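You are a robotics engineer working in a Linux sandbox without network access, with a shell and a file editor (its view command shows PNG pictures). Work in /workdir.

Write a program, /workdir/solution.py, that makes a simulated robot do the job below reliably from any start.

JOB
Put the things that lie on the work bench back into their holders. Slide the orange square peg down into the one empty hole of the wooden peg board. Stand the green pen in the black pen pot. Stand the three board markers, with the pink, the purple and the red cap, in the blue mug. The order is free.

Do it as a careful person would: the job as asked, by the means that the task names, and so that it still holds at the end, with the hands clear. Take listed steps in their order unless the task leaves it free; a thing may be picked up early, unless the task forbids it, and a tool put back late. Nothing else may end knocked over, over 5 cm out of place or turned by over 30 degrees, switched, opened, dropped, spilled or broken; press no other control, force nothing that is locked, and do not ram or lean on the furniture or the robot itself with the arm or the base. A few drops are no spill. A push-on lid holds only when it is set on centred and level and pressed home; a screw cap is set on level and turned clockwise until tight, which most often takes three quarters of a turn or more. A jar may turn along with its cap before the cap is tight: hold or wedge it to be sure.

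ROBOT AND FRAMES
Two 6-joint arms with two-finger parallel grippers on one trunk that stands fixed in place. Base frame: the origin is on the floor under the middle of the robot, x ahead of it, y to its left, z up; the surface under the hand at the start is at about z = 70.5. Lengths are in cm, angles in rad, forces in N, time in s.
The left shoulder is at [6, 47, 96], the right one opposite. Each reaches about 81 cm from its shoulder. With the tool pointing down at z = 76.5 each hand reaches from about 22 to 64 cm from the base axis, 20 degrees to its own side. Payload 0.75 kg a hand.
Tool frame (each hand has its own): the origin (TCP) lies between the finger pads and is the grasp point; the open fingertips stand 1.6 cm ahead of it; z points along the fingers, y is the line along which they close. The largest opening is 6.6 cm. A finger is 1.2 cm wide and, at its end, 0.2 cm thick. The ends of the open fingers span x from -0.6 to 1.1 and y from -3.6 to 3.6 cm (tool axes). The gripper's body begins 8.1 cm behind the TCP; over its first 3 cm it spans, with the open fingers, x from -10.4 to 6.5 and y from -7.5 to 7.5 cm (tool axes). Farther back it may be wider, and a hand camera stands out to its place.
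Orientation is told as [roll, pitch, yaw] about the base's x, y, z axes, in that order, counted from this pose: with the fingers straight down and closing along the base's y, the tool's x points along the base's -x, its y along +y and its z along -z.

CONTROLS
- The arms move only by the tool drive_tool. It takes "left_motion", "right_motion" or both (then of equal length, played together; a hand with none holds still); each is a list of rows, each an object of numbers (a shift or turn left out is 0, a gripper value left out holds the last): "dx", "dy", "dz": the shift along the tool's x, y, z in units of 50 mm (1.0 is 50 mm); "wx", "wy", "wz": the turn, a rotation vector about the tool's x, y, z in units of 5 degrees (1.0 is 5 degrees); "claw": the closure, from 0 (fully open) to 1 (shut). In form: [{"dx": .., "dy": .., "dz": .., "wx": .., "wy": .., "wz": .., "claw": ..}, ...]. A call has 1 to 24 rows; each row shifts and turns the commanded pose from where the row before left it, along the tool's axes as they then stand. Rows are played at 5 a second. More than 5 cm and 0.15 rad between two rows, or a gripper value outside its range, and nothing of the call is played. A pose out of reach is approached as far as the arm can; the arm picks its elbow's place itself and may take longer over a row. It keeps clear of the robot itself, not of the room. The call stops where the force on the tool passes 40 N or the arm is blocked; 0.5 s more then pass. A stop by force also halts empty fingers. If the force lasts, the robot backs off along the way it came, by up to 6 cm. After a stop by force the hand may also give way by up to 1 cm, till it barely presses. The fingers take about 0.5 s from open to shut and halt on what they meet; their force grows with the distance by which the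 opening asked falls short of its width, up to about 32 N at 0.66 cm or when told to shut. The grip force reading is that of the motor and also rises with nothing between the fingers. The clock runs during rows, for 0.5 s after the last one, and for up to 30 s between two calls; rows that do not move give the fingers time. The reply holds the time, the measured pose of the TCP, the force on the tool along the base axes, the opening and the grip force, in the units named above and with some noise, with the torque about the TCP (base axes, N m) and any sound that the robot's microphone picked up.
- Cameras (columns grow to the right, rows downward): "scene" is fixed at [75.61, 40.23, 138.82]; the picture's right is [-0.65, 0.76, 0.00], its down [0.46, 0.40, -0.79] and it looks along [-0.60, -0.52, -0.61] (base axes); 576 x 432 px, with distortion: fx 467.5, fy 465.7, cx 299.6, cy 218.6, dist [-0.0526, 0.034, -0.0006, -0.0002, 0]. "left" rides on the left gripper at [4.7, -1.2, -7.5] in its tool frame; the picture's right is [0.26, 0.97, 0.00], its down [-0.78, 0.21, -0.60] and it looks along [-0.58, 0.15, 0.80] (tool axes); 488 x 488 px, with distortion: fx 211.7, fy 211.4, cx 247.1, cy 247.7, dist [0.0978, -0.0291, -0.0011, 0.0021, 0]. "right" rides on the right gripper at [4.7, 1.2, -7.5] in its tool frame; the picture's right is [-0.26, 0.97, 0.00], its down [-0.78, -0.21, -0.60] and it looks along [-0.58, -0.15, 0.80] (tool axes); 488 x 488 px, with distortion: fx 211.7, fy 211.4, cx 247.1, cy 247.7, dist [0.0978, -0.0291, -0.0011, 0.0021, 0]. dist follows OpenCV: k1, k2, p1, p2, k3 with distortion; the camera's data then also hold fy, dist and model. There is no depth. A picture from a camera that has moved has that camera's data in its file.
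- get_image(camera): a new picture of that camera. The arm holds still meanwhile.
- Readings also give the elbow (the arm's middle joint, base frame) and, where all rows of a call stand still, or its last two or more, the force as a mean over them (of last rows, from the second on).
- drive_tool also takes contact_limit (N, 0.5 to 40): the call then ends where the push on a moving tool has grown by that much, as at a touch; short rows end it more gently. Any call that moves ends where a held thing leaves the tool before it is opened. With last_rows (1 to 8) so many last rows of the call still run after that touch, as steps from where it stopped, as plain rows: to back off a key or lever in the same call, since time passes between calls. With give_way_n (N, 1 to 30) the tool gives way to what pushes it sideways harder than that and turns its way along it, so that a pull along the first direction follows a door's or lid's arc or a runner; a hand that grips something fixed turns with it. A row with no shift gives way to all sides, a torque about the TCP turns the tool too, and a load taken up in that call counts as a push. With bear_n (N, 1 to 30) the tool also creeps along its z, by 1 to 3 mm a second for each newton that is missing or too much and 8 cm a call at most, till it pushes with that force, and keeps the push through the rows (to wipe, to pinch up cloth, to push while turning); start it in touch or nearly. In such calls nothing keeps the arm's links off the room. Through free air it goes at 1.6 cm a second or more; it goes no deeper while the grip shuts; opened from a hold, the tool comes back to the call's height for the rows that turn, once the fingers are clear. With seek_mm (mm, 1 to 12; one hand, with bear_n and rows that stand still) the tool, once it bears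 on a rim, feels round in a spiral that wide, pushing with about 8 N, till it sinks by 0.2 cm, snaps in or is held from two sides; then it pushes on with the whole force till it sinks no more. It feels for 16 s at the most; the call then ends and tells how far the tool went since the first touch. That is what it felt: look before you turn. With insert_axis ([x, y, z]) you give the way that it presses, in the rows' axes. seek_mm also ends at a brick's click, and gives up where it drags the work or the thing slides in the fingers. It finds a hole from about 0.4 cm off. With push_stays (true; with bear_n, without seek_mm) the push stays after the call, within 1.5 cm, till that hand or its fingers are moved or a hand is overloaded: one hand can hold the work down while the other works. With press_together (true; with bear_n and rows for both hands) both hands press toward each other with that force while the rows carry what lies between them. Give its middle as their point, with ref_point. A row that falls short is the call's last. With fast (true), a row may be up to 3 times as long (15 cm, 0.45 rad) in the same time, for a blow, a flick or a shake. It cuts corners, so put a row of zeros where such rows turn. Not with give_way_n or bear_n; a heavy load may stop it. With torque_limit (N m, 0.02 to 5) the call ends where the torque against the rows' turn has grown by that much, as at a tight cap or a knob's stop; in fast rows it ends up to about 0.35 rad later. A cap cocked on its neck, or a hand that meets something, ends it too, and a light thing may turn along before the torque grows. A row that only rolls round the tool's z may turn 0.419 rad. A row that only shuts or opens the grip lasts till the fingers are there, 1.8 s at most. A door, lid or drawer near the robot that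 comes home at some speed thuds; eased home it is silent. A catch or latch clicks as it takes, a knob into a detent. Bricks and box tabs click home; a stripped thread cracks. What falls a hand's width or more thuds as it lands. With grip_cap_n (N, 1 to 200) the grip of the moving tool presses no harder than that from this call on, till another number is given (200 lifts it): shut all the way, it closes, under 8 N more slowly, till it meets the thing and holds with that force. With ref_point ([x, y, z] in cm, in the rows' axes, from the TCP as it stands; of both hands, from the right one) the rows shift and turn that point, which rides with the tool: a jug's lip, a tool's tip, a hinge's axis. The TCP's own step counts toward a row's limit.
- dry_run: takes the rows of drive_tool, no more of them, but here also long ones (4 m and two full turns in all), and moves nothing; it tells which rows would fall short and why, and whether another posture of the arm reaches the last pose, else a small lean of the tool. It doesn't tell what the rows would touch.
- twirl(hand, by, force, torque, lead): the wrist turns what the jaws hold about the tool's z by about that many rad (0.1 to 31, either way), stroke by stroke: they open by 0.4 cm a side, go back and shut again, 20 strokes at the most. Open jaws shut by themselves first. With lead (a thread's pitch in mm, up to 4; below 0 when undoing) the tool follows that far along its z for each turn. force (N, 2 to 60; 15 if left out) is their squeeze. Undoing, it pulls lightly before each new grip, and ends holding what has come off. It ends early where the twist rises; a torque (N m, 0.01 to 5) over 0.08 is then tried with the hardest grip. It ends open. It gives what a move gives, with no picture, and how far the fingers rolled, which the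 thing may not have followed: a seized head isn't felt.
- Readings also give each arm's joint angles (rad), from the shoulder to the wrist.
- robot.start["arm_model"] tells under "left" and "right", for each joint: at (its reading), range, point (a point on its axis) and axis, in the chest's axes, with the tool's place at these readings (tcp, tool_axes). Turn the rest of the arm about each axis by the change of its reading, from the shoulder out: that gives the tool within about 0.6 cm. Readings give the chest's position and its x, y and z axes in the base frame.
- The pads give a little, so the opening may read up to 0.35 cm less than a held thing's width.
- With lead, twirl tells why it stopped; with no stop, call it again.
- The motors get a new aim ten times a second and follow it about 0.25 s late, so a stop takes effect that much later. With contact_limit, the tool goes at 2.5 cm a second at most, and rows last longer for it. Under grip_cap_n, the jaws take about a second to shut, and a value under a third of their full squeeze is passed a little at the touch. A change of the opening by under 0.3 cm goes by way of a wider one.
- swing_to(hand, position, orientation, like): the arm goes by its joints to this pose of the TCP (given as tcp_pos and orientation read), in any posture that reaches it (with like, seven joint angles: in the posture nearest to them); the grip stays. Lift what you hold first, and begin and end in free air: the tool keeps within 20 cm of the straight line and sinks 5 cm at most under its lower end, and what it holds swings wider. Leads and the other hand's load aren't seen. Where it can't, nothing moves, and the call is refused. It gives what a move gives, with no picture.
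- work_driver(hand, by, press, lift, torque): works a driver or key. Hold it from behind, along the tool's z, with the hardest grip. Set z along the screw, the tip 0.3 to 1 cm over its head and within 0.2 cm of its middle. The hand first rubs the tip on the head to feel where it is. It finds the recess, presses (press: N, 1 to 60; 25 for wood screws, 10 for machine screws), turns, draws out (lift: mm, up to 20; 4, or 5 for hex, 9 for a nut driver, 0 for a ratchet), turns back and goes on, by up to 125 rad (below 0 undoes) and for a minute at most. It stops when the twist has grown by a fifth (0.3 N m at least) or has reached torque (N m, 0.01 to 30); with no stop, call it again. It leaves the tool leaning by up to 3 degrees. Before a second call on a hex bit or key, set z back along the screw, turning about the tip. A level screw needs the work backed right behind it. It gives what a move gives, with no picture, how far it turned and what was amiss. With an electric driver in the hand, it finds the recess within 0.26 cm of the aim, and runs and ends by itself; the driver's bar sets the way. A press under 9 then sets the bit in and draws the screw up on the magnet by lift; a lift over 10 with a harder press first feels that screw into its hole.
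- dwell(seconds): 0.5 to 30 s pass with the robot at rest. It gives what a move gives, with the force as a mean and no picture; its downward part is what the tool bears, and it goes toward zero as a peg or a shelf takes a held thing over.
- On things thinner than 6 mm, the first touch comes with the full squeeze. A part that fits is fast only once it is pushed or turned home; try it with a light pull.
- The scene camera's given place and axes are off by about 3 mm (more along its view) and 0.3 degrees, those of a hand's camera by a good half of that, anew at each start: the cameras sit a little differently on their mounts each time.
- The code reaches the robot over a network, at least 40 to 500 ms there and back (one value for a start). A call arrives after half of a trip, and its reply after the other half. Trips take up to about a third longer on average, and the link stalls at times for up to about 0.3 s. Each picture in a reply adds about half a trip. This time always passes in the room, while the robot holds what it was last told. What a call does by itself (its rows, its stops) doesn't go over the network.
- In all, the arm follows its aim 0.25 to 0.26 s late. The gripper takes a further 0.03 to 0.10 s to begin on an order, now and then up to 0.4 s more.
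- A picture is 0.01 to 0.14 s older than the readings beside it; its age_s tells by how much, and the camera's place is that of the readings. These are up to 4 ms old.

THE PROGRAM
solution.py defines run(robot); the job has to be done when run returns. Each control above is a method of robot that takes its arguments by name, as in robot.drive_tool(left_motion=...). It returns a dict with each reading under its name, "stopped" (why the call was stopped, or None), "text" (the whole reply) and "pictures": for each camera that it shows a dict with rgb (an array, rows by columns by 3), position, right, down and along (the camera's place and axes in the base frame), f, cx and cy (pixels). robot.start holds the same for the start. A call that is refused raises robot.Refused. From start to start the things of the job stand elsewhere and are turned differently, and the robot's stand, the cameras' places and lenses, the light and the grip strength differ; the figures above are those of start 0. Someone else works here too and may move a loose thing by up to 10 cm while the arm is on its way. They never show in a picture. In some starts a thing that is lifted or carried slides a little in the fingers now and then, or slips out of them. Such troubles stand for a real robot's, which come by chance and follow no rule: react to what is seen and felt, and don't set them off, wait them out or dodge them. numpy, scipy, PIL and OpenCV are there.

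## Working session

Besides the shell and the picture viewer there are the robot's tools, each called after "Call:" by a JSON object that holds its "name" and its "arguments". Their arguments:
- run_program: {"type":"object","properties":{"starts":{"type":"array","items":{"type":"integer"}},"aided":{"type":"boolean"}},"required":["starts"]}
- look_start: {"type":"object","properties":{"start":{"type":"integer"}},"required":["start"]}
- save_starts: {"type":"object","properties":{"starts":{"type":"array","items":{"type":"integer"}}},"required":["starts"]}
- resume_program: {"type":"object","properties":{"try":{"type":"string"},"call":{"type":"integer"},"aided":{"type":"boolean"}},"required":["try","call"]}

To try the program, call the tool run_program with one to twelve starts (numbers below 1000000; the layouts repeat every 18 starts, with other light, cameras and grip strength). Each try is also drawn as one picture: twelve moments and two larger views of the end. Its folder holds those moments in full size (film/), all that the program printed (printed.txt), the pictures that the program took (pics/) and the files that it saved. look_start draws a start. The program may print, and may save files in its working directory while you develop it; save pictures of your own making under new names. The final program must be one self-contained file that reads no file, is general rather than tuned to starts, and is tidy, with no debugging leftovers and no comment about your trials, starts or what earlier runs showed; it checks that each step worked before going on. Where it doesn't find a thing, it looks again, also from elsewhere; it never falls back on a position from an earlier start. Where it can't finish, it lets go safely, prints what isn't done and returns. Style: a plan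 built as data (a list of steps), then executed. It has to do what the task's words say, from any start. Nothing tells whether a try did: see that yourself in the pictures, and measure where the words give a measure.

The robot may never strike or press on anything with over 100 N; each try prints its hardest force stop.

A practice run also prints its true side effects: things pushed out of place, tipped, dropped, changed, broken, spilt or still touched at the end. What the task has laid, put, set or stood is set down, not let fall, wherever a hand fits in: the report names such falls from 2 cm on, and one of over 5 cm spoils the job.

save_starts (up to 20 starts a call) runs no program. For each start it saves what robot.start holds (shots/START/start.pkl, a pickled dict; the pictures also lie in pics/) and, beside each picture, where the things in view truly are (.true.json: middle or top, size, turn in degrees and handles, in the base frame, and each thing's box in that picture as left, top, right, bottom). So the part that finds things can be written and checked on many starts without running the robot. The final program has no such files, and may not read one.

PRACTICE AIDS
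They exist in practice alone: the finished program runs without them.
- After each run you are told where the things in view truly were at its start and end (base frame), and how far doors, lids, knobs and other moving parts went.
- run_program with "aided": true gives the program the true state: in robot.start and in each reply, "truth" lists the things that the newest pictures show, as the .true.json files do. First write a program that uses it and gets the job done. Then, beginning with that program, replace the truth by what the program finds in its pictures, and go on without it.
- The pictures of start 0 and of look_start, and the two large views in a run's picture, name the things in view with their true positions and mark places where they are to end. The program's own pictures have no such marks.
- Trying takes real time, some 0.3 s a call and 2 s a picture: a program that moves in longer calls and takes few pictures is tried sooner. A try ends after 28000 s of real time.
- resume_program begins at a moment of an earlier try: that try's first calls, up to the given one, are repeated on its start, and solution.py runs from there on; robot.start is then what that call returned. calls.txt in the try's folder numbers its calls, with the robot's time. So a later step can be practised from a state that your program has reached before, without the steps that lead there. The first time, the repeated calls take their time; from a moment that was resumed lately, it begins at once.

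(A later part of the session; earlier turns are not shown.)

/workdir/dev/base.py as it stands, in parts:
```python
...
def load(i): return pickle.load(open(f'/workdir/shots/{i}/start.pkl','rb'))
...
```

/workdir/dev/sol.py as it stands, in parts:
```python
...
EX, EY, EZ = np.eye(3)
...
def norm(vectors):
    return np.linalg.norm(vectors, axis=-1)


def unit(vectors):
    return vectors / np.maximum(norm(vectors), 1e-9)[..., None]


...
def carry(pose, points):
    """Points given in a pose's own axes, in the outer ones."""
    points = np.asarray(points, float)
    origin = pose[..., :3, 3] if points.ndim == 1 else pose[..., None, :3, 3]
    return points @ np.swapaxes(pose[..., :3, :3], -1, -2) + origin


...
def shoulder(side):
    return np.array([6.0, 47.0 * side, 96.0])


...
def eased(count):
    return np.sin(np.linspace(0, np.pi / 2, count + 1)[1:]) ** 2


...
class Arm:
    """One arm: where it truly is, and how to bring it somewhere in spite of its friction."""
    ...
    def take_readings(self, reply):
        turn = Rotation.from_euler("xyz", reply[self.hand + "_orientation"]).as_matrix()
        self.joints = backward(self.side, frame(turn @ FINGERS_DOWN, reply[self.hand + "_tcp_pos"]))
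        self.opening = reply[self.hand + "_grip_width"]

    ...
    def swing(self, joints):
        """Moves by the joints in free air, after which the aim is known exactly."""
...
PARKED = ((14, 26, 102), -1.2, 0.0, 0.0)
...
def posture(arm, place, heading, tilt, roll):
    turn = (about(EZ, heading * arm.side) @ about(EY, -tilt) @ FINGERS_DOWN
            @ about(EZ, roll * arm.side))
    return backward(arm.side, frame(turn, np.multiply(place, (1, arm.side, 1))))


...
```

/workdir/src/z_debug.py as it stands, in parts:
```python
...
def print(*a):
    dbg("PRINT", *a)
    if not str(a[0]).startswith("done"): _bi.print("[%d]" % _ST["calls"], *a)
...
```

```bash
cd /workdir; grep -v -e nudge -e calib runs/008_start0/log.txt | cut -c1-230 | head -48; echo; grep -v -e nudge -e calib runs/008_start14/log.txt | cut -c1-230 | head -40
```

```text
[  3   3.5] look#0 3.4s peg board at [51.41 -4.76 70.5 ]; blue mug at [ 30.98 -25.12  70.5 ]; pen pot at [40.05 14.78 70.5 ]; orange peg at [40.87 -6.14 74.25]; green pen at [29.38 13.98 71.  ]; pink marker at [ 31.4  -16.68  71.3
[ 12  31.3] look#1 7.8s 
[ 23  73.7] look#2 4.2s 
[ 24  73.7] look#3 1.1s 
[ 24  73.7] TAKE orange peg left end-1 d2.5 a25 f-1 cost0.0 at[40.61 -5.94 76.73] q[ 1.04  0.98  1.08 -0.26  0.66  0.5 ]
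[ 29  90.0] look#4 6.7s pink marker moved [0.34 0.43 0.  ]; red marker moved [0.37 0.52 0.  ]
[ 36 110.3] took width 2.09
[ 36 110.3] aim left end-1 d2.4 a25 f-1 cost0.7 at[51.41  1.32 77.54] q[ 0.69  1.15  0.69  0.33  1.02 -0.99]
[ 40 118.3] look#5 1.6s blue mug unseen; pink marker moved [-0.46 -0.49  0.  ]; red marker moved [-0.42 -0.45  0.  ]; HOLD orange peg d[0.24 0.14 0.65] [-1.  -5.   0.2]
[ 40 118.3] RAISE no way to put down the orange peg as it is held
[ 40 118.3] PRINT trouble: no way to put down the orange peg as it is held
[ 40 118.3] aim left end-1 d3.1 a20 f-1 cost0.0 at[39.99 24.16 77.43] q[ 0.42  0.59  1.82  0.41  0.83 -1.96]
[ 41 123.2] REPLY drive_tool ["left joints allow a turn about the tool's z of: [2.094, -3.84]", 'stops so far: 1, the hardest at 40 N', 'stopped in row 4 (left hand): the force on the tool passed its limit at 40 N (the readings ar
[ 41 123.2] RAISE the left arm stopped: stopped in row 4 (left hand): the force on the tool passed its limit at 40 N (the readings are from after the stop); the commanded pose is now the measured one
[ 41 123.2] aim left end-1 d3.1 a20 f-1 cost0.0 at[39.99 24.16 77.43] q[ 0.42  0.59  1.82  0.41  0.83 -1.96]
[ 43 126.4] REPLY drive_tool ["left joints allow a turn about the tool's z of: [2.094, -3.84]", 'stops so far: 2, the hardest at 40 N', 'stopped in row 6 (left hand): the force on the tool passed its limit at 40 N (the readings ar
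[ 43 126.4] RAISE the left arm stopped: stopped in row 6 (left hand): the force on the tool passed its limit at 40 N (the readings are from after the stop); the commanded pose is now the measured one
[ 47 133.1] LET GO foot [51.08  1.48 75.41] width 2.08
[ 50 137.2] look#6 1.5s blue mug unseen; orange peg moved [0.57 1.25 0.  ]; pink marker unseen
[ 50 137.2] TAKE orange peg left end-1 d2.3 a45 f-1 cost0.0 at[51.7   3.62 81.44] q[ 0.56  0.95  1.13  0.97  0.82 -1.58]
[ 52 141.1] REPLY drive_tool ["left joints allow a turn about the tool's z of: [2.094, -3.84]", 'stops so far: 3, the hardest at 40 N', 'stopped in row 4 (left hand): the force on the tool passed its limit at 40 N (the readings ar
[ 52 141.1] RAISE the left arm stopped: stopped in row 4 (left hand): the force on the tool passed its limit at 40 N (the readings are from after the stop); the commanded pose is now the measured one
[ 52 141.1] PRINT trouble: the left arm stopped: stopped in row 4 (left hand): the force on the tool passed its limit at 40 N (the readings are from after the stop); the commanded pose is now the measured one
[ 53 141.1] look#7 1.3s blue mug unseen; pink marker unseen
[ 55 145.4] REPLY drive_tool ["left joints allow a turn about the tool's z of: [2.094, -3.84]", 'stops so far: 4, the hardest at 40 N', 'stopped in row 7 (left hand): the force on the tool passed its limit at 40 N (the readings ar
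[ 55 145.4] RAISE the left arm stopped: stopped in row 7 (left hand): the force on the tool passed its limit at 40 N (the readings are from after the stop); the commanded pose is now the measured one
[ 55 145.4] PRINT trouble: the left arm stopped: stopped in row 7 (left hand): the force on the tool passed its limit at 40 N (the readings are from after the stop); the commanded pose is now the measured one
[ 56 145.4] look#8 1.0s blue mug unseen; pink marker unseen
[ 58 148.6] REPLY drive_tool ["left joints allow a turn about the tool's z of: [2.094, -3.84]", 'stops so far: 5, the hardest at 40 N', 'stopped in row 4 (left hand): the force on the tool passed its limit at 40 N (the readings ar
[ 58 148.6] RAISE the left arm stopped: stopped in row 4 (left hand): the force on the tool passed its limit at 40 N (the readings are from after the stop); the commanded pose is now the measured one
[ 58 148.6] PRINT trouble: the left arm stopped: stopped in row 4 (left hand): the force on the tool passed its limit at 40 N (the readings are from after the stop); the commanded pose is now the measured one
[ 59 148.6] look#9 0.6s blue mug unseen; pink marker unseen
[ 61 151.8] REPLY drive_tool ["left joints allow a turn about the tool's z of: [2.094, -3.84]", 'stops so far: 6, the hardest at 40 N', 'stopped in row 5 (left hand): the force on the tool passed its limit at 40 N (the readings ar
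[ 61 151.8] RAISE the left arm stopped: stopped in row 5 (left hand): the force on the tool passed its limit at 40 N (the readings are from after the stop); the commanded pose is now the measured one
[ 61 151.8] PRINT trouble: the left arm stopped: stopped in row 5 (left hand): the force on the tool passed its limit at 40 N (the readings are from after the stop); the commanded pose is now the measured one
[ 62 151.8] look#10 0.9s blue mug unseen; pink marker unseen
[ 64 155.4] REPLY drive_tool ["left joints allow a turn about the tool's z of: [2.094, -3.84]", 'stops so far: 7, the hardest at 40 N', 'stopped in row 6 (left hand): the force on the tool passed its limit at 40 N (the readings ar
[ 64 155.4] RAISE the left arm stopped: stopped in row 6 (left hand): the force on the tool passed its limit at 40 N (the readings are from after the stop); the commanded pose is now the measured one
[ 64 155.4] PRINT trouble: the left arm stopped: stopped in row 6 (left hand): the force on the tool passed its limit at 40 N (the readings are from after the stop); the commanded pose is now the measured one
[ 65 155.4] look#11 1.0s blue mug unseen; pink marker unseen
[ 67 158.6] REPLY drive_tool ["left joints allow a turn about the tool's z of: [2.094, -3.84]", 'stops so far: 8, the hardest at 40 N', 'stopped in row 4 (left hand): the force on the tool passed its limit at 40 N (the readings ar
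[ 67 158.6] RAISE the left arm stopped: stopped in row 4 (left hand): the force on the tool passed its limit at 40 N (the readings are from after the stop); the commanded pose is now the measured one
[ 67 158.6] PRINT trouble: the left arm stopped: stopped in row 4 (left hand): the force on the tool passed its limit at 40 N (the readings are from after the stop); the commanded pose is now the measured one
[ 68 158.6] look#12 1.2s blue mug unseen; pink marker unseen
[ 70 162.7] REPLY drive_tool ["left joints allow a turn about the tool's z of: [2.094, -3.84]", 'stops so far: 9, the hardest at 40 N', 'stopped in row 7 (left hand): the force on the tool passed its limit at 40 N (the readings ar
[ 70 162.7] RAISE the left arm stopped: stopped in row 7 (left hand): the force on the tool passed its limit at 40 N (the readings are from after the stop); the commanded pose is now the measured one
[ 70 162.7] PRINT trouble: the left arm stopped: stopped in row 7 (left hand): the force on the tool passed its limit at 40 N (the readings are from after the stop); the commanded pose is now the measured one
[ 71 162.7] look#13 1.1s blue mug unseen; pink marker unseen

[  3   4.0] look#0 3.3s peg board at [56.74 -9.65 70.5 ]; blue mug at [ 53.82 -27.27  70.5 ]; pen pot at [44.01  8.31 70.5 ]; orange peg at [47.29  0.65 74.25]; green pen at [26.43 15.66 71.  ]; pink marker at [ 36.97 -21.1   71.3
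[ 12  33.6] look#1 1.4s 
[ 23  72.9] look#2 1.4s 
[ 24  72.9] look#3 0.7s 
[ 24  72.9] TAKE orange peg right end-1 d2.4 a35 f-1 cost1.3 at[46.98  0.33 76.66] q[ 0.86  0.9   1.3  -0.06  0.34  0.12]
[ 32 102.8] look#4 7.2s pink marker unseen; red marker moved [0.16 0.26 0.69]
[ 40 127.3] took width 2.1
[ 40 127.3] aim right end-1 d2.3 a35 f-1 cost1.4 at[56.69 -4.08 77.49] q[ 0.82  1.17  0.7  -0.53  0.92  1.09]
[ 44 134.6] look#5 1.2s peg board moved [-0.51 -0.03  0.  ]; HOLD orange peg d[ 0.17 -0.08  0.19] [ 1.  -3.2  0.4]
[ 44 134.6] aim right end-1 d2.6 a32 f-1 cost1.6 at[56.33 -4.07 77.77] q[ 0.81  1.17  0.65 -0.44  0.96  1.  ]
[ 49 144.0] look#6 1.6s blue mug unseen; HOLD orange peg d[0.04 0.03 0.09] [ 0.2 -0.5  0.7]
[ 49 144.0] RAISE no way to put down the orange peg as it is held
[ 49 144.0] RAISE no way to put down the orange peg as it is held
[ 49 144.0] PRINT trouble: no way to put down the orange peg as it is held
[ 50 149.9] aim right end-1 d2.7 a31 f-1 cost0.0 at[31.64  4.01 77.05] q[ 1.26  0.92  1.19 -0.62  0.94  1.6 ]
[ 51 152.8] REPLY drive_tool ["right joints allow a turn about the tool's z of: [2.094, -3.84]", 'stops so far: 1, the hardest at 40 N', 'stopped in row 5 (right hand): the force on the tool passed its limit at 40 N (the readings 
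[ 51 152.8] RAISE the right arm stopped: stopped in row 5 (right hand): the force on the tool passed its limit at 40 N (the readings are from after the stop); the commanded pose is now the measured one
[ 51 152.8] aim right end-1 d2.7 a31 f-1 cost0.0 at[31.64  4.01 77.05] q[ 1.26  0.92  1.19 -0.62  0.94  1.6 ]
[ 53 156.5] REPLY drive_tool ["right joints allow a turn about the tool's z of: [2.094, -3.84]", 'stops so far: 2, the hardest at 40 N', 'stopped in row 6 (right hand): the force on the tool passed its limit at 40 N (the readings 
[ 53 156.5] RAISE the right arm stopped: stopped in row 6 (right hand): the force on the tool passed its limit at 40 N (the readings are from after the stop); the commanded pose is now the measured one
[ 62 174.4] LET GO foot [56.09 -4.39 73.51] width 2.1
[ 66 182.9] look#7 1.2s orange peg moved [13.37  1.66 -5.66]
[ 67 182.9] look#8 1.4s 
[ 68 182.9] look#9 1.2s 
[ 68 182.9] RAISE no hand can bring the orange peg to the peg board
[ 68 182.9] PRINT trouble: no hand can bring the orange peg to the peg board
[ 69 182.9] look#10 1.2s 
[ 69 182.9] TAKE pink marker right end+1 d-5.1 a90 f+1 cost0.1 at[ 31.87 -21.05  72.22] q[0.77 0.59 2.01 0.02 0.55 0.79]
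[ 71 200.8] REPLY drive_tool ["right joints allow a turn about the tool's z of: [2.094, -3.84]", 'stops so far: 3, the hardest at 40 N', 'stopped in row 12 (right hand): the force on the tool passed its limit at 40 N (the readings
[ 71 200.8] RAISE the right arm stopped: stopped in row 12 (right hand): the force on the tool passed its limit at 40 N (the readings are from after the stop); the commanded pose is now the measured one
[ 71 200.8] PRINT trouble: the right arm stopped: stopped in row 12 (right hand): the force on the tool passed its limit at 40 N (the readings are from after the stop); the commanded pose is now the measured one
[ 72 200.8] look#11 1.4s 
[ 72 200.8] TAKE pink marker right end+1 d-5.1 a90 f+1 cost0.1 at[ 31.92 -21.06  72.22] q[0.77 0.59 2.   0.02 0.55 0.78]
[ 74 206.3] REPLY drive_tool ["right joints allow a turn about the tool's z of: [2.094, -3.84]", 'stops so far: 4, the hardest at 40 N', 'stopped in row 6 (right hand): the force on the tool passed its limit at 40 N (the readings 
[ 74 206.3] RAISE the right arm stopped: stopped in row 6 (right hand): the force on the tool passed its limit at 40 N (the readings are from after the stop); the commanded pose is now the measured one
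[ 74 206.3] PRINT trouble: the right arm stopped: stopped in row 6 (right hand): the force on the tool passed its limit at 40 N (the readings are from after the stop); the commanded pose is now the measured one
[ 75 206.3] look#12 1.3s 
[ 75 206.3] TAKE purple marker right end+1 d-5.1 a90 f+1 cost0.0 at[29.64 -4.71 72.22] q[1.05 0.84 1.45 0.02 0.86 1.11]
[ 77 211.6] REPLY drive_tool ["right joints allow a turn about the tool's z of: [2.094, -3.84]", 'stops so far: 5, the hardest at 40 N', 'stopped in row 5 (right hand): the force on the tool passed its limit at 40 N (the readings 
[ 77 211.6] RAISE the right arm stopped: stopped in row 5 (right hand): the force on the tool passed its limit at 40 N (the readings are from after the stop); the commanded pose is now the measured one
```

View /workdir/runs/008_start14/film.png

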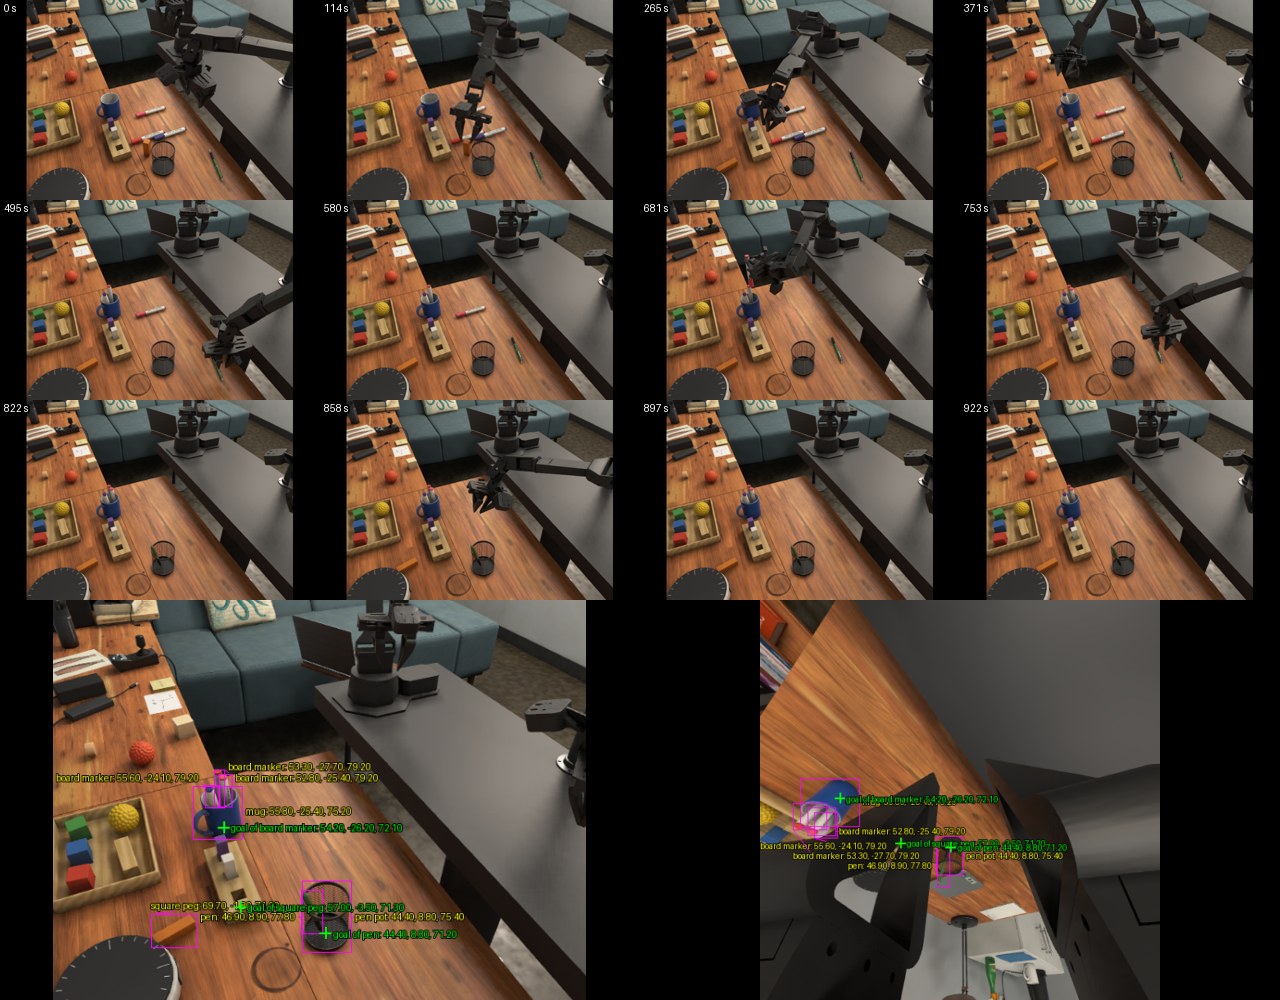

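```bash
cd /workdir && sed -n 38,60p runs/008_start0/calls.txt | cut -c1-400; grep REPLY runs/008_start0/log.txt | head -2; grep -n "REPLY\|TAKE\|RAISE\|LET" runs/008_start0/log.txt | cut -c1-150 | sed -n 38,70p; python - <<'EOF'
import pickle,numpy as np
np.set_printoptions(precision=3,suppress=True,linewidth=200)
s=pickle.load(open('/workdir/shots/0/start.pkl','rb'))
for j in s['arm_model']['left']['joints'] if 'joints' in s['arm_model']['left'] else [s['arm_model']['left']]: print(j)
L=pickle.load(open('/workdir/runs/008_start0/log.pkl','rb'))
for k in range(5,18): print(k,L[k]['call'],L[k]['after']['arms'][0]['joints'],L[k]['after']['arms'][0]['lag'].ravel()*1000)
EOF
```

```text
38 118.3 s drive_tool
39 118.3 s get_image
40 119.2 s get_image
41 123.2 s drive_tool
42 124.5 s swing_to
43 126.4 s drive_tool
44 128.2 s drive_tool
45 129.8 s drive_tool
46 131.5 s drive_tool
47 133.1 s drive_tool
48 134.6 s drive_tool
49 137.2 s drive_tool
50 137.3 s get_image
51 139.9 s swing_to
52 141.1 s drive_tool
53 141.2 s get_image
54 143.3 s swing_to
55 145.4 s drive_tool
56 145.5 s get_image
57 147.3 s swing_to
58 148.6 s drive_tool
59 148.7 s get_image
60 150.2 s swing_to
[ 41 123.2] REPLY drive_tool ["left joints allow a turn about the tool's z of: [2.094, -3.84]", 'stops so far: 1, the hardest at 40 N', 'stopped in row 4 (left hand): the force on the tool passed its limit at 40 N (the readings are from after the stop); the commanded pose is now the measured one']
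[ 43 126.4] REPLY drive_tool ["left joints allow a turn about the tool's z of: [2.094, -3.84]", 'stops so far: 2, the hardest at 40 N', 'stopped in row 6 (left hand): the force on the tool passed its limit at 40 N (the readings are from after the stop); the commanded pose is now the measured one']
102:[116 258.2] LET GO foot [ 30.73 -24.26  71.85] width 1.67
106:[122 268.0] TAKE purple marker right end+1 d-4.3 a90 f+1 cost2.5 at[25.01 -0.34 72.22] q[1.16 0.92 1.29 0.02 0.94 1.22]
126:[158 348.6] LET GO foot [ 33.13 -24.98  72.01] width 1.51
130:[164 360.8] TAKE red marker right end+1 d-5.3 a80 f+1 cost0.1 at[33.12 -2.22 72.3 ] q[ 1.07  0.92  1.27 -0.18  0.87  1.28]
151:[202 458.2] LET GO foot [ 30.88 -25.54  72.08] width 1.49
155:[208 471.5] TAKE green pen right end+1 d-4.5 a72 f+1 cost2.6 at[29.06  9.04 72.33] q[ 1.12  1.09  0.95  0.19  0.82 -0.43]
173:[239 550.8] LET GO foot [40.41 14.13 71.58] width 0.88
181:[254 588.8] TAKE orange peg left end-1 d2.3 a45 f-1 cost0.0 at[51.33  2.86 80.35] q[ 0.58  0.97  1.09  0.87  0.81 -1.52]
203:[288 666.8] LET GO foot [51.17  0.88 71.5 ] width 2.08
{'at': [0.92852, 0.40544, 0.0, 1.24582, -0.00087, 1.50255, 0.92694], 'range': [[-3.05433, 3.05433], [-1.81514, 1.22173], [0.0, 0.0], [0.03491, 3.10669], [-3.05433, 3.05433], [-1.8326, 2.19911], [-3.05433, 3.05433]], 'point': [[6.0, 47.0, -4.8], [6.0, 47.0, 0.0], [6.0, 47.0, 0.0], [16.36, 33.14, 25.22], [28.3, 17.18, 23.62], [34.27, 9.2, 22.81], [34.21, 9.3, 12.34]], 'axis': [[0.0, 0.0, -1.0], [0.8008, 0.599, 0.0], [0.0, 0.0, 0.0], [0.8008, 0.599, 0.0], [-0.597, 0.7982, 0.0802], [0.8008, 0.5989, 0.0008], [0.0066, -0.0101, 0.9999]], 'slides': [False, False, False, False, False, False, False], 'tcp': [34.15, 9.4, 2.84], 'tool_axes': [[-1.0, 0.0008, 0.0058], [0.0009, 0.9999, 0.0101], [-0.0058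, 0.0101, -0.9999]]}
5 40 [ 0.689  1.039  0.623  0.298  1.193 -0.921] [-1.94   7.434 -1.931 -4.907  0.139 -1.474  3.634 50.343 10.622  1.02   1.787  3.69 ]
6 50 [ 0.691  1.082  0.554  0.283  1.283 -0.9  ] [-1.94   7.434 -1.931 -4.907  0.139 -1.474  3.634 50.343 10.622  1.02   1.787  3.69 ]
7 53 [ 0.69   1.07   0.561  0.289  1.289 -0.907] [-1.94   7.434 -1.931 -4.907  0.139 -1.474  3.634 50.343 10.622  1.02   1.787  3.69 ]
8 56 [ 0.696  1.06   0.574  0.285  1.298 -0.9  ] [-1.94   7.434 -1.931 -4.907  0.139 -1.474  3.634 50.343 10.622  1.02   1.787  3.69 ]
9 59 [ 0.696  1.059  0.598  0.285  1.289 -0.903] [-1.94   7.434 -1.931 -4.907  0.139 -1.474  3.634 50.343 10.622  1.02   1.787  3.69 ]
10 62 [ 0.696  1.058  0.609  0.286  1.284 -0.905] [-1.94   7.434 -1.931 -4.907  0.139 -1.474  3.634 50.343 10.622  1.02   1.787  3.69 ]
11 65 [ 0.698  1.051  0.63   0.285  1.276 -0.906] [-1.94   7.434 -1.931 -4.907  0.139 -1.474  3.634 50.343 10.622  1.02   1.787  3.69 ]
12 68 [ 0.698  1.047  0.652  0.284  1.27  -0.905] [-1.94   7.434 -1.931 -4.907  0.139 -1.474  3.634 50.343 10.622  1.02   1.787  3.69 ]
13 71 [ 0.703  1.037  0.668  0.283  1.277 -0.903] [-1.94   7.434 -1.931 -4.907  0.139 -1.474  3.634 50.343 10.622  1.02   1.787  3.69 ]
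14 74 [ 0.705  1.025  0.678  0.282  1.282 -0.9  ] [-1.94   7.434 -1.931 -4.907  0.139 -1.474  3.634 50.343 10.622  1.02   1.787  3.69 ]
15 79 [ 0.716  0.994  0.706  0.275  1.297 -0.886] [-1.94   7.434 -1.931 -4.907  0.139 -1.474  3.634 50.343 10.622  1.02   1.787  3.69 ]
16 82 [ 0.715  0.982  0.711  0.274  1.297 -0.888] [-1.94   7.434 -1.931 -4.907  0.139 -1.474  3.634 50.343 10.622  1.02   1.787  3.69 ]
17 85 [ 0.702  0.96   0.754  0.322  1.264 -0.93 ] [-1.94   7.434 -1.931 -4.907  0.139 -1.474  3.634 50.343 10.622  1.02   1.787  3.69 ]
```

View /workdir/runs/008_start0/film.png

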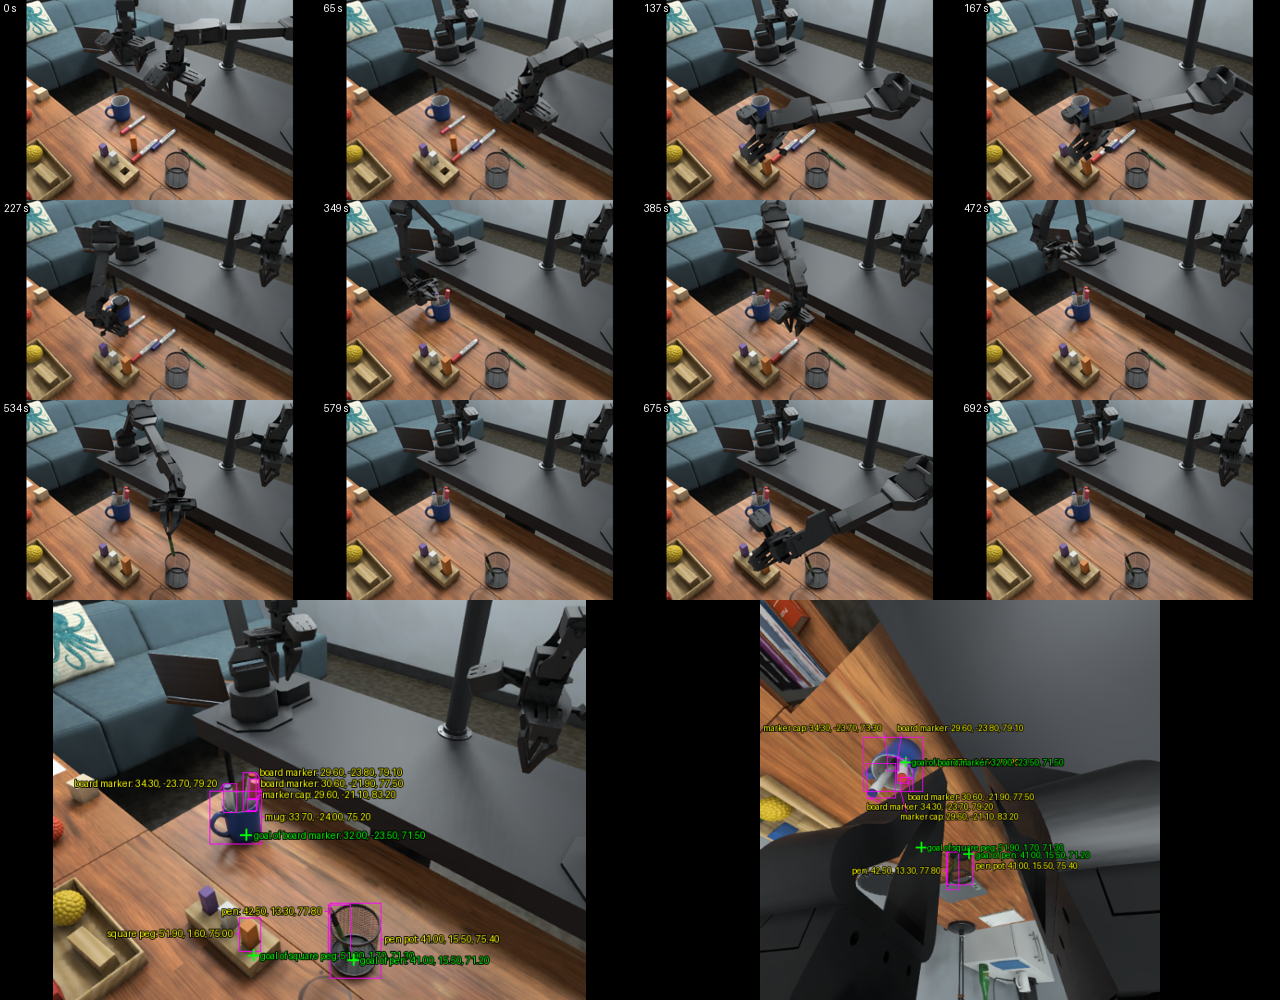

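```bash
cd /workdir && grep HOLD runs/008_start2/log.txt | sed 's/look#\([0-9]*\).*HOLD/#\1/' | cut -c1-90; echo; grep HOLD runs/008_start9/log.txt | sed 's/look#\([0-9]*\).*HOLD/#\1/' | cut -c1-90; grep -h "TAKE\|aim" runs/008_start2/log.txt runs/008_start9/log.txt | cut -c1-140
cp dev/sol.py solution.py; cat >> solution.py <<'EOF'

def run(robot):
    np.set_printoptions(precision=2, suppress=True, linewidth=200)
    R, L = Arm(robot, "right"), Arm(robot, "left")
    R.swing(posture(R, *PARKED))
    def go(q, n):
        path = L.aim + eased(n)[:, None] * (q - L.aim)
        rows = L.rows(list(path)); L.aim = q
        for first in range(0, len(rows), 24):
            r = robot.drive_tool(left_motion=rows[first:first + 24]); L.take_readings(r)
            if r["stopped"]: return "STOP%d" % (first + int(r["stopped"].split("row ")[1].split()[0]))
        return "ok F%.0f" % norm(np.array(r["left_contact_force"]))
    for q3 in (0.5, 0.62, 0.75, 0.9, 1.05):
        q = np.array([0.69, 0.95 - (q3 - 0.62) / 2, q3, 0.3, 1.19, -0.92]); out = []
        for name, d, n in (("both", (-0.25, 0.5), 10), ("both", (-0.25, 0.5), 22), ("both", (-0.25, 0.5), 48), ("sh", (-0.25, 0), 8), ("sh", (-0.25, 0), 20), ("el", (0, 0.2), 8), ("el", (0, 0.2), 20)):
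            L.swing(q + np.array([0, -0.05, 0.1, 0, 0, 0])); a = go(q, 6)
            out.append("%s%d %s" % (name, n, go(q + np.r_[0, d, 0, 0, 0], n) if a[0] == "o" else "pre" + a))
        print(q3, a, " | ".join(out))
EOF
```

```text
[ 39 112.9] #5 orange peg d[-0.11 -0.03  0.02] [ 0.1  0.8 -0.6]
[ 48 129.0] #6 orange peg d[-0.02  0.   -0.02] [ 0.2  0.4 -0.5]
[ 91 229.4] #10 pink marker d[-0.14 -0.09 -0.12] [ 0.  -0.1  0.3]
[ 98 243.9] #11 pink marker d[0.04 0.04 0.01] [-0.   0.2 -0.1]
[123 313.8] #15 purple marker d[-0.28  0.16  0.01] [-0.1 -1.1 -0.1]
[132 332.5] #16 purple marker d[ 0.09 -0.01  0.05] [0.  0.8 0. ]
[156 400.7] #20 red marker d[-0.03  0.08  0.04] [-0.  -0.1  0.1]
[186 483.1] #23 red marker d[-0.05 -0.03 -0.04] [0.2 0.1 0.6]
[196 504.8] #24 red marker d[-0.06  0.03 -0.12] [-0.1 -0.9 -0.2]
[224 592.5] #28 green pen d[0. 0. 0.] [0. 0. 0.]
[232 608.0] #29 green pen d[-0.06  0.17 -0.1 ] [-0.3 -1.3 -0.9]

[ 43 137.3] #5 orange peg d[-0.11  0.08  0.51] [-0.5 -0.3  1. ]
[ 49 148.1] #6 orange peg d[0.64 0.06 0.32] [-0.4  0.3 -0.2]
[ 84 217.9] #10 pink marker d[-0.06 -0.08  0.06] [-0.  -0.4  0.4]
[ 91 230.7] #11 pink marker d[0.01 0.01 0.03] [-0.   1.   0.1]
[114 284.0] #15 purple marker d[-0.04 -0.08  0.23] [ 0.  -0.9  0.1]
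[138 341.9] #18 purple marker d[0.08 0.03 0.01] [-0.  -0.5  0.1]
[151 365.3] #19 purple marker d[ 0.01  0.03 -0.04] [-0.   0.3  0. ]
[175 427.6] #23 red marker d[-0.08 -0.08  0.02] [ 0.1 -0.6  0.2]
[187 448.9] #24 red marker d[ 0.01  0.01 -0.02] [-0.   0.5 -0.1]
[215 518.8] #28 green pen d[ 0.14 -0.03  0.54] [ 0.  -1.9  0.3]
[225 535.0] #29 green pen d[-0.06 -0.02  0.15] [-0.  -0.9 -0.7]
[ 24  72.7] TAKE orange peg left end-1 d2.5 a25 f-1 cost0.0 at[49.96 17.65 76.73] q[ 0.74  0.79  1.43 -0.6   0.87  1.5 ]
[ 35 103.2] aim left end-1 d2.5 a25 f-1 cost0.0 at[57.3  16.55 77.64] q[ 0.41  1.    0.96  0.42  1.09 -1.41]
[ 39 112.9] aim left end-1 d2.5 a26 f-1 cost0.1 at[57.31 16.89 77.61] q[ 0.41  0.99  0.97  0.44  1.09 -1.44]
[ 48 129.0] aim left end-1 d2.4 a26 f-1 cost0.0 at[57.28 16.97 77.58] q[ 0.4   0.99  0.99  0.45  1.07 -1.46]
[ 69 162.5] TAKE pink marker right end+1 d-5.1 a90 f+1 cost0.0 at[32.9  -0.28 72.22] q[ 1.06  0.99  1.13 -0.04  1.04  1.16]
[ 86 215.5] aim right end+1 d-5.0 a90 f+1 cost0.0 at[ 50.05 -16.05  84.11] q[0.4  0.74 1.96 2.34 1.12 0.4 ]
[ 91 229.4] aim right end+1 d-5.2 a90 f+1 cost0.1 at[ 50.06 -16.06  84.24] q[0.4  0.74 1.97 2.34 1.12 0.4 ]
[104 256.2] TAKE purple marker left end+1 d-5.4 a72 f+1 cost0.5 at[30.25 15.75 72.33] q[ 1.05  0.59  2.04 -0.73  0.48  1.61]
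[118 300.6] aim left end+1 d-5.4 a72 f+1 cost1.7 at[ 46.42 -16.85  84.49] q[ 1.09  1.16  0.83 -1.99  0.33 -1.15]
[123 313.8] aim left end+1 d-5.7 a73 f+1 cost1.6 at[ 46.57 -16.7   84.75] q[ 1.08  1.15  0.84 -2.08  0.35 -1.07]
[138 343.6] TAKE red marker left end+1 d-5.4 a72 f+1 cost0.3 at[39.06 13.76 72.33] q[ 0.9   0.71  1.75 -0.54  0.57  1.25]
[153 396.7] aim left end+1 d-5.5 a72 f+1 cost0.7 at[30.49  4.   72.37] q[ 1.18  0.8   1.55 -0.5   0.76  1.45]
[156 400.7] aim left end+1 d-5.5 a72 f+1 cost0.7 at[30.45  3.92 72.4 ] q[ 1.18  0.8   1.55 -0.5   0.76  1.45]
[167 431.3] TAKE red marker right end+1 d-5.4 a72 f+1 cost0.1 at[30.24  3.85 72.33] q[ 1.24  1.01  1.11 -0.41  0.97  1.55]
[181 467.1] aim right end+1 d-5.4 a72 f+1 cost0.3 at[ 50.9  -20.4   84.47] q[0.2  1.1  0.97 1.1  1.74 1.11]
[186 483.1] aim right end+1 d-5.5 a72 f+1 cost1.3 at[ 51.33 -20.06  84.39] q[0.21 1.15 0.87 1.12 1.79 1.24]
[202 517.7] TAKE green pen left end+1 d-4.3 a80 f+1 cost2.2 at[30.3 27.  72.3] q[ 0.65  0.55  2.1   0.07  0.7  -2.86]
[218 573.7] aim left end+1 d-4.4 a80 f+1 cost0.0 at[45.26 25.1  83.24] q[0.2  0.54 2.26 2.1  1.04 0.27]
[224 592.5] aim left end+1 d-4.4 a80 f+1 cost0.1 at[45.11 25.09 83.24] q[0.2  0.54 2.26 2.11 1.05 0.26]
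[ 24  76.8] TAKE orange peg right end-1 d2.3 a45 f-1 cost0.0 at[41.44 -2.95 76.57] q[ 0.63  0.97  1.2   1.01  1.04 -1.88]
[ 38 124.1] aim right end-1 d2.3 a45 f-1 cost0.3 at[50.93 -4.4  77.49] q[ 0.92  0.96  1.18 -0.94  0.75  1.65]
[ 43 137.3] aim right end-1 d2.6 a45 f-1 cost0.2 at[50.57 -4.24 77.78] q[ 0.93  0.96  1.17 -0.92  0.78  1.62]
[ 49 148.1] aim right end-1 d3.3 a45 f-1 cost0.1 at[50.69 -4.29 78.45] q[ 0.93  0.95  1.17 -0.91  0.79  1.61]
[ 65 174.1] TAKE pink marker right end+1 d-5.1 a90 f+1 cost0.2 at[ 27.16 -20.69  72.22] q[0.87 0.53 2.12 0.07 0.51 0.92]
[ 80 207.2] aim right end+1 d-5.2 a90 f+1 cost0.0 at[ 36.29 -35.01  84.24] q[ 0.94  0.72  2.01 -1.06  1.62 -0.34]
[ 84 217.9] aim right end+1 d-5.2 a91 f+1 cost0.1 at[ 36.24 -35.04  84.3 ] q[ 0.94  0.72  2.01 -1.06  1.63 -0.35]
[ 97 240.6] TAKE purple marker right end+1 d-4.3 a90 f+1 cost0.3 at[25.81 -4.8  72.22] q[1.11 0.79 1.53 0.06 0.83 1.16]
[110 275.5] aim right end+1 d-4.3 a90 f+1 cost0.0 at[28.    3.73 72.33] q[ 1.14  1.05  0.97  0.06  1.13 -0.39]
[114 284.0] aim right end+1 d-4.3 a91 f+1 cost0.1 at[27.93  3.71 72.63] q[ 1.14  1.06  0.95  0.05  1.16 -0.39]
[122 300.0] TAKE purple marker right end+1 d-5.3 a80 f+1 cost0.3 at[27.88  2.5  72.3 ] q[ 1.1   0.91  1.28  0.16  0.81 -0.48]
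[132 321.6] aim right end+1 d-5.3 a80 f+1 cost0.2 at[ 32.97 -34.7   84.4 ] q[-0.29  0.58  2.51  1.62  1.42  0.06]
[138 341.9] aim right end+1 d-5.2 a80 f+1 cost0.3 at[ 33.01 -34.86  84.31] q[-0.3   0.59  2.5   1.61  1.42  0.06]
[157 375.9] TAKE red marker right end+1 d-5.6 a64 f+1 cost0.4 at[33.27 -6.77 72.32] q[ 1.11  0.78  1.64 -0.66  0.66  1.74]
[171 418.2] aim right end+1 d-5.6 a64 f+1 cost1.4 at[ 36.83 -30.96  84.63] q[ 0.87  0.66  1.72 -0.7   1.62 -0.66]
[175 427.6] aim right end+1 d-5.7 a65 f+1 cost1.7 at[ 37.46 -32.07  84.75] q[ 0.83  0.62  1.76 -0.71  1.57 -0.65]
[193 459.3] TAKE green pen left end-1 d4.9 a90 f-1 cost1.5 at[28.8  21.93 72.22] q[0.8  0.49 2.19 0.04 0.42 0.05]
[210 505.7] aim left end-1 d4.8 a90 f-1 cost0.0 at[44.61 14.35 83.18] q[ 0.28  1.05  1.52  1.72  1.65 -2.5 ]
[215 518.8] aim left end-1 d5.0 a88 f-1 cost0.1 at[44.66 14.68 83.32] q[ 0.27  1.03  1.54  1.69  1.62 -2.49]
```

Call:
{"name": "run_program", "arguments": {"starts": [0], "aided": true}}

```text
start 0: the program crashed; ended at 21 s after 11 calls; force stops 3, the hardest at 40 N; side effects: none; picture: runs/009_start0/film.png
truly, at the start (base frame, cm): square peg middle [41.6, -5.1, 74.2], turned -45.0 degrees; left peg hole top [52.0, 1.5, 71.3], turned -90.0 degrees; pen middle [30.3, 14.4, 71.0], turned -96.0 degrees; pen pot middle [41.0, 15.5, 75.4], turned -115.0 degrees; board marker middle [31.9, -15.1, 71.4], turned -90.0 degrees; mug middle [33.7, -24.0, 75.2], turned -15.0 degrees; board marker middle [29.6, 0.9, 71.4], turned -90.0 degrees; board marker middle [38.6, -1.1, 71.4], turned -90.0 degrees; marker cap middle [35.5, 0.9, 71.4], turned -90.0 degrees; marker cap middle [37.8, -15.1, 71.4], turned -90.0 degrees; marker cap middle [44.5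, -1.1, 71.4], turned -90.0 degrees; square peg middle [52.0, -9.5, 75.0], turned -90.0 degrees; square peg middle [52.0, -4.0, 75.0], turned -90.0 degrees; peg board middle [52.0, -4.0, 72.2], turned -90.0 degrees; kitchen scale middle [55.0, 37.0, 71.4], turned -90.0 degrees
truly, at the end (base frame, cm): square peg middle [41.6, -5.1, 74.2], turned -45.0 degrees; left peg hole top [52.0, 1.5, 71.3], turned -90.0 degrees; pen middle [30.3, 14.4, 71.0], turned -96.0 degrees; pen pot middle [41.0, 15.5, 75.4], turned -115.0 degrees; board marker middle [31.9, -15.1, 71.4], turned -90.0 degrees; mug middle [33.7, -24.0, 75.2], turned -15.0 degrees; board marker middle [29.6, 0.9, 71.4], turned -90.0 degrees; board marker middle [38.6, -1.1, 71.4], turned -90.0 degrees; square peg middle [52.0, -4.0, 75.0], turned -90.0 degrees; peg board middle [52.0, -4.0, 72.2], turned -90.0 degrees; square peg middle [52.0, -9.5, 75.0], turned -90.0 degrees; marker cap middle [44.5, -1.1, 71.4], turned -90.0 degrees; marker cap middle [35.5, 0.9, 71.4], turned -90.0 degrees; turntable platter top [75.0, 12.0, 75.3], turned -90.0 degrees; marker cap middle [37.8, -15.1, 71.4], turned -90.0 degrees; scan turntable middle [75.0, 12.0, 72.4], turned -90.0 degrees
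Traceback (most recent call last):
  File "solution.py", line 1948, in run
    L.swing(q + np.array([0, -0.05, 0.1, 0, 0, 0])); a = go(q, 6)
    ~~~~~~~^^^^^^^^^^^^^^^^^^^^^^^^^^^^^^^^^^^^^^^^
  File "solution.py", line 1080, in swing
    raise Trouble(f"the {self.hand} arm stopped: {reply['stopped']}")
<run_path>.Trouble: the left arm stopped: stopped (left hand): the force on the tool passed its limit at 40 N (the readings are from after the stop); the commanded pose is now the measured one
```

```bash
cd /workdir && cp dev/sol.py solution.py; cat >> solution.py <<'EOF'

def run(robot):
    np.set_printoptions(precision=2, suppress=True, linewidth=200)
    R, L = Arm(robot, "right"), Arm(robot, "left")
    R.swing(posture(R, *PARKED))
    def go(q, n):
        path = L.aim + eased(n)[:, None] * (q - L.aim)
        rows = L.rows(list(path)); L.aim = q
        for first in range(0, len(rows), 24):
            r = robot.drive_tool(left_motion=rows[first:first + 24]); L.take_readings(r)
            if r["stopped"]:
                L.aim = L.joints
                return "STOP%d" % (first + int(r["stopped"].split("row ")[1].split()[0]))
        F = np.array(r["left_contact_force"]); rad = unit(carry(L.pose, -20 * EZ) - shoulder(1))
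        return "ok%+.0f/%.0f" % (F @ rad, norm(F))
    L.swing(np.array([0.69, 0.6, 1.3, 0.3, 1.19, -0.92]))
    for q3 in (1.05, 0.9, 0.75, 0.62):
        q = np.array([0.69, 0.95 - (q3 - 0.62) / 2, q3, 0.3, 1.19, -0.92]); out = []
        for name, d, n in (("both", (-0.25, 0.5), 48), ("both", (-0.25, 0.5), 22), ("both", (-0.25, 0.5), 10), ("sh", (-0.25, 0), 20), ("sh", (-0.25, 0), 8), ("el", (0, 0.15), 16), ("el", (0, 0.15), 6)):
            a = go(q + np.array([0, -0.05, 0.1, 0, 0, 0]), 10); a += go(q, 6)
            out.append("%s%d %s" % (name, n, go(q + np.r_[0, d, 0, 0, 0], n) if "STOP" not in a else "pre" + a))
        print(q3, a, L.joints - L.aim, " | ".join(out))
EOF
```

```text
(no output)
```

Call:
{"name": "run_program", "arguments": {"starts": [0], "aided": true}}

```text
start 0: the program ran to its end; ended at 237 s after 87 calls; force stops 3, the hardest at 40 N; side effects: none; picture: runs/010_start0/film.png
truly, at the start (base frame, cm): square peg middle [41.6, -5.1, 74.2], turned -45.0 degrees; left peg hole top [52.0, 1.5, 71.3], turned -90.0 degrees; pen middle [30.3, 14.4, 71.0], turned -96.0 degrees; pen pot middle [41.0, 15.5, 75.4], turned -115.0 degrees; board marker middle [31.9, -15.1, 71.4], turned -90.0 degrees; mug middle [33.7, -24.0, 75.2], turned -15.0 degrees; board marker middle [29.6, 0.9, 71.4], turned -90.0 degrees; board marker middle [38.6, -1.1, 71.4], turned -90.0 degrees; marker cap middle [35.5, 0.9, 71.4], turned -90.0 degrees; marker cap middle [37.8, -15.1, 71.4], turned -90.0 degrees; marker cap middle [44.5, -1.1, 71.4], turned -90.0 degrees; square peg middle [52.0, -9.5, 75.0], turned -90.0 degrees; square peg middle [52.0, -4.0, 75.0], turned -90.0 degrees; peg board middle [52.0, -4.0, 72.2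], turned -90.0 degrees; kitchen scale middle [55.0, 37.0, 71.4], turned -90.0 degrees
truly, at the end (base frame, cm): square peg middle [41.6, -5.1, 74.2], turned -45.0 degrees; left peg hole top [52.0, 1.5, 71.3], turned -90.0 degrees; pen middle [30.3, 14.4, 71.0], turned -96.0 degrees; pen pot middle [41.0, 15.5, 75.4], turned -115.0 degrees; board marker middle [31.9, -15.1, 71.4], turned -90.0 degrees; mug middle [33.7, -24.0, 75.2], turned -15.0 degrees; board marker middle [29.6, 0.9, 71.4], turned -90.0 degrees; board marker middle [38.6, -1.1, 71.4], turned -90.0 degrees; square peg middle [52.0, -4.0, 75.0], turned -90.0 degrees; square peg middle [52.0, -9.5, 75.0], turned -90.0 degrees; peg board middle [52.0, -4.0, 72.2], turned -90.0 degrees; marker cap middle [44.5, -1.1, 71.4], turned -90.0 degrees; marker cap middle [35.5, 0.9, 71.4], turned -90.0 degrees; turntable platter top [75.0, 12.0, 75.3], turned -90.0 degrees; marker cap middle [37.8, -15.1, 71.4], turned -90.0 degrees; scan turntable middle [75.0, 12.0, 72.4], turned -90.0 degrees
1.05 ok-4/10ok-24/25 [-0.    0.01  0.   -0.   -0.    0.  ] both48 ok+20/22 | both22 ok+21/22 | both10 ok+21/23 | sh20 ok+7/10 | sh8 ok+6/11 | el16 ok-2/2 | el6 ok+9/9
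0.9 ok+6/10ok-22/22 [-0.    0.    0.01 -0.   -0.01 -0.  ] both48 ok+14/16 | both22 ok+22/24 | both10 ok+22/23 | sh20 ok+21/22 | sh8 ok+9/11 | el16 ok+9/9 | el6 ok+7/8
0.75 ok-8/12ok-34/34 [-0.    0.    0.02  0.   -0.01 -0.01] both48 ok+19/21 | both22 ok+22/24 | both10 ok+26/27 | sh20 ok+25/26 | sh8 ok+31/32 | el16 ok+12/12 | el6 ok+10/11
0.62 STOP8ok-30/30 [-0.   -0.    0.   -0.    0.01  0.  ] both48 ok+26/27 | both22 ok+28/29 | both10 ok+29/30 | sh20 ok+3/8 | sh8 preSTOP3ok-25/26 | el16 preSTOP8ok-31/31 | el6 preSTOP8ok-30/30
```

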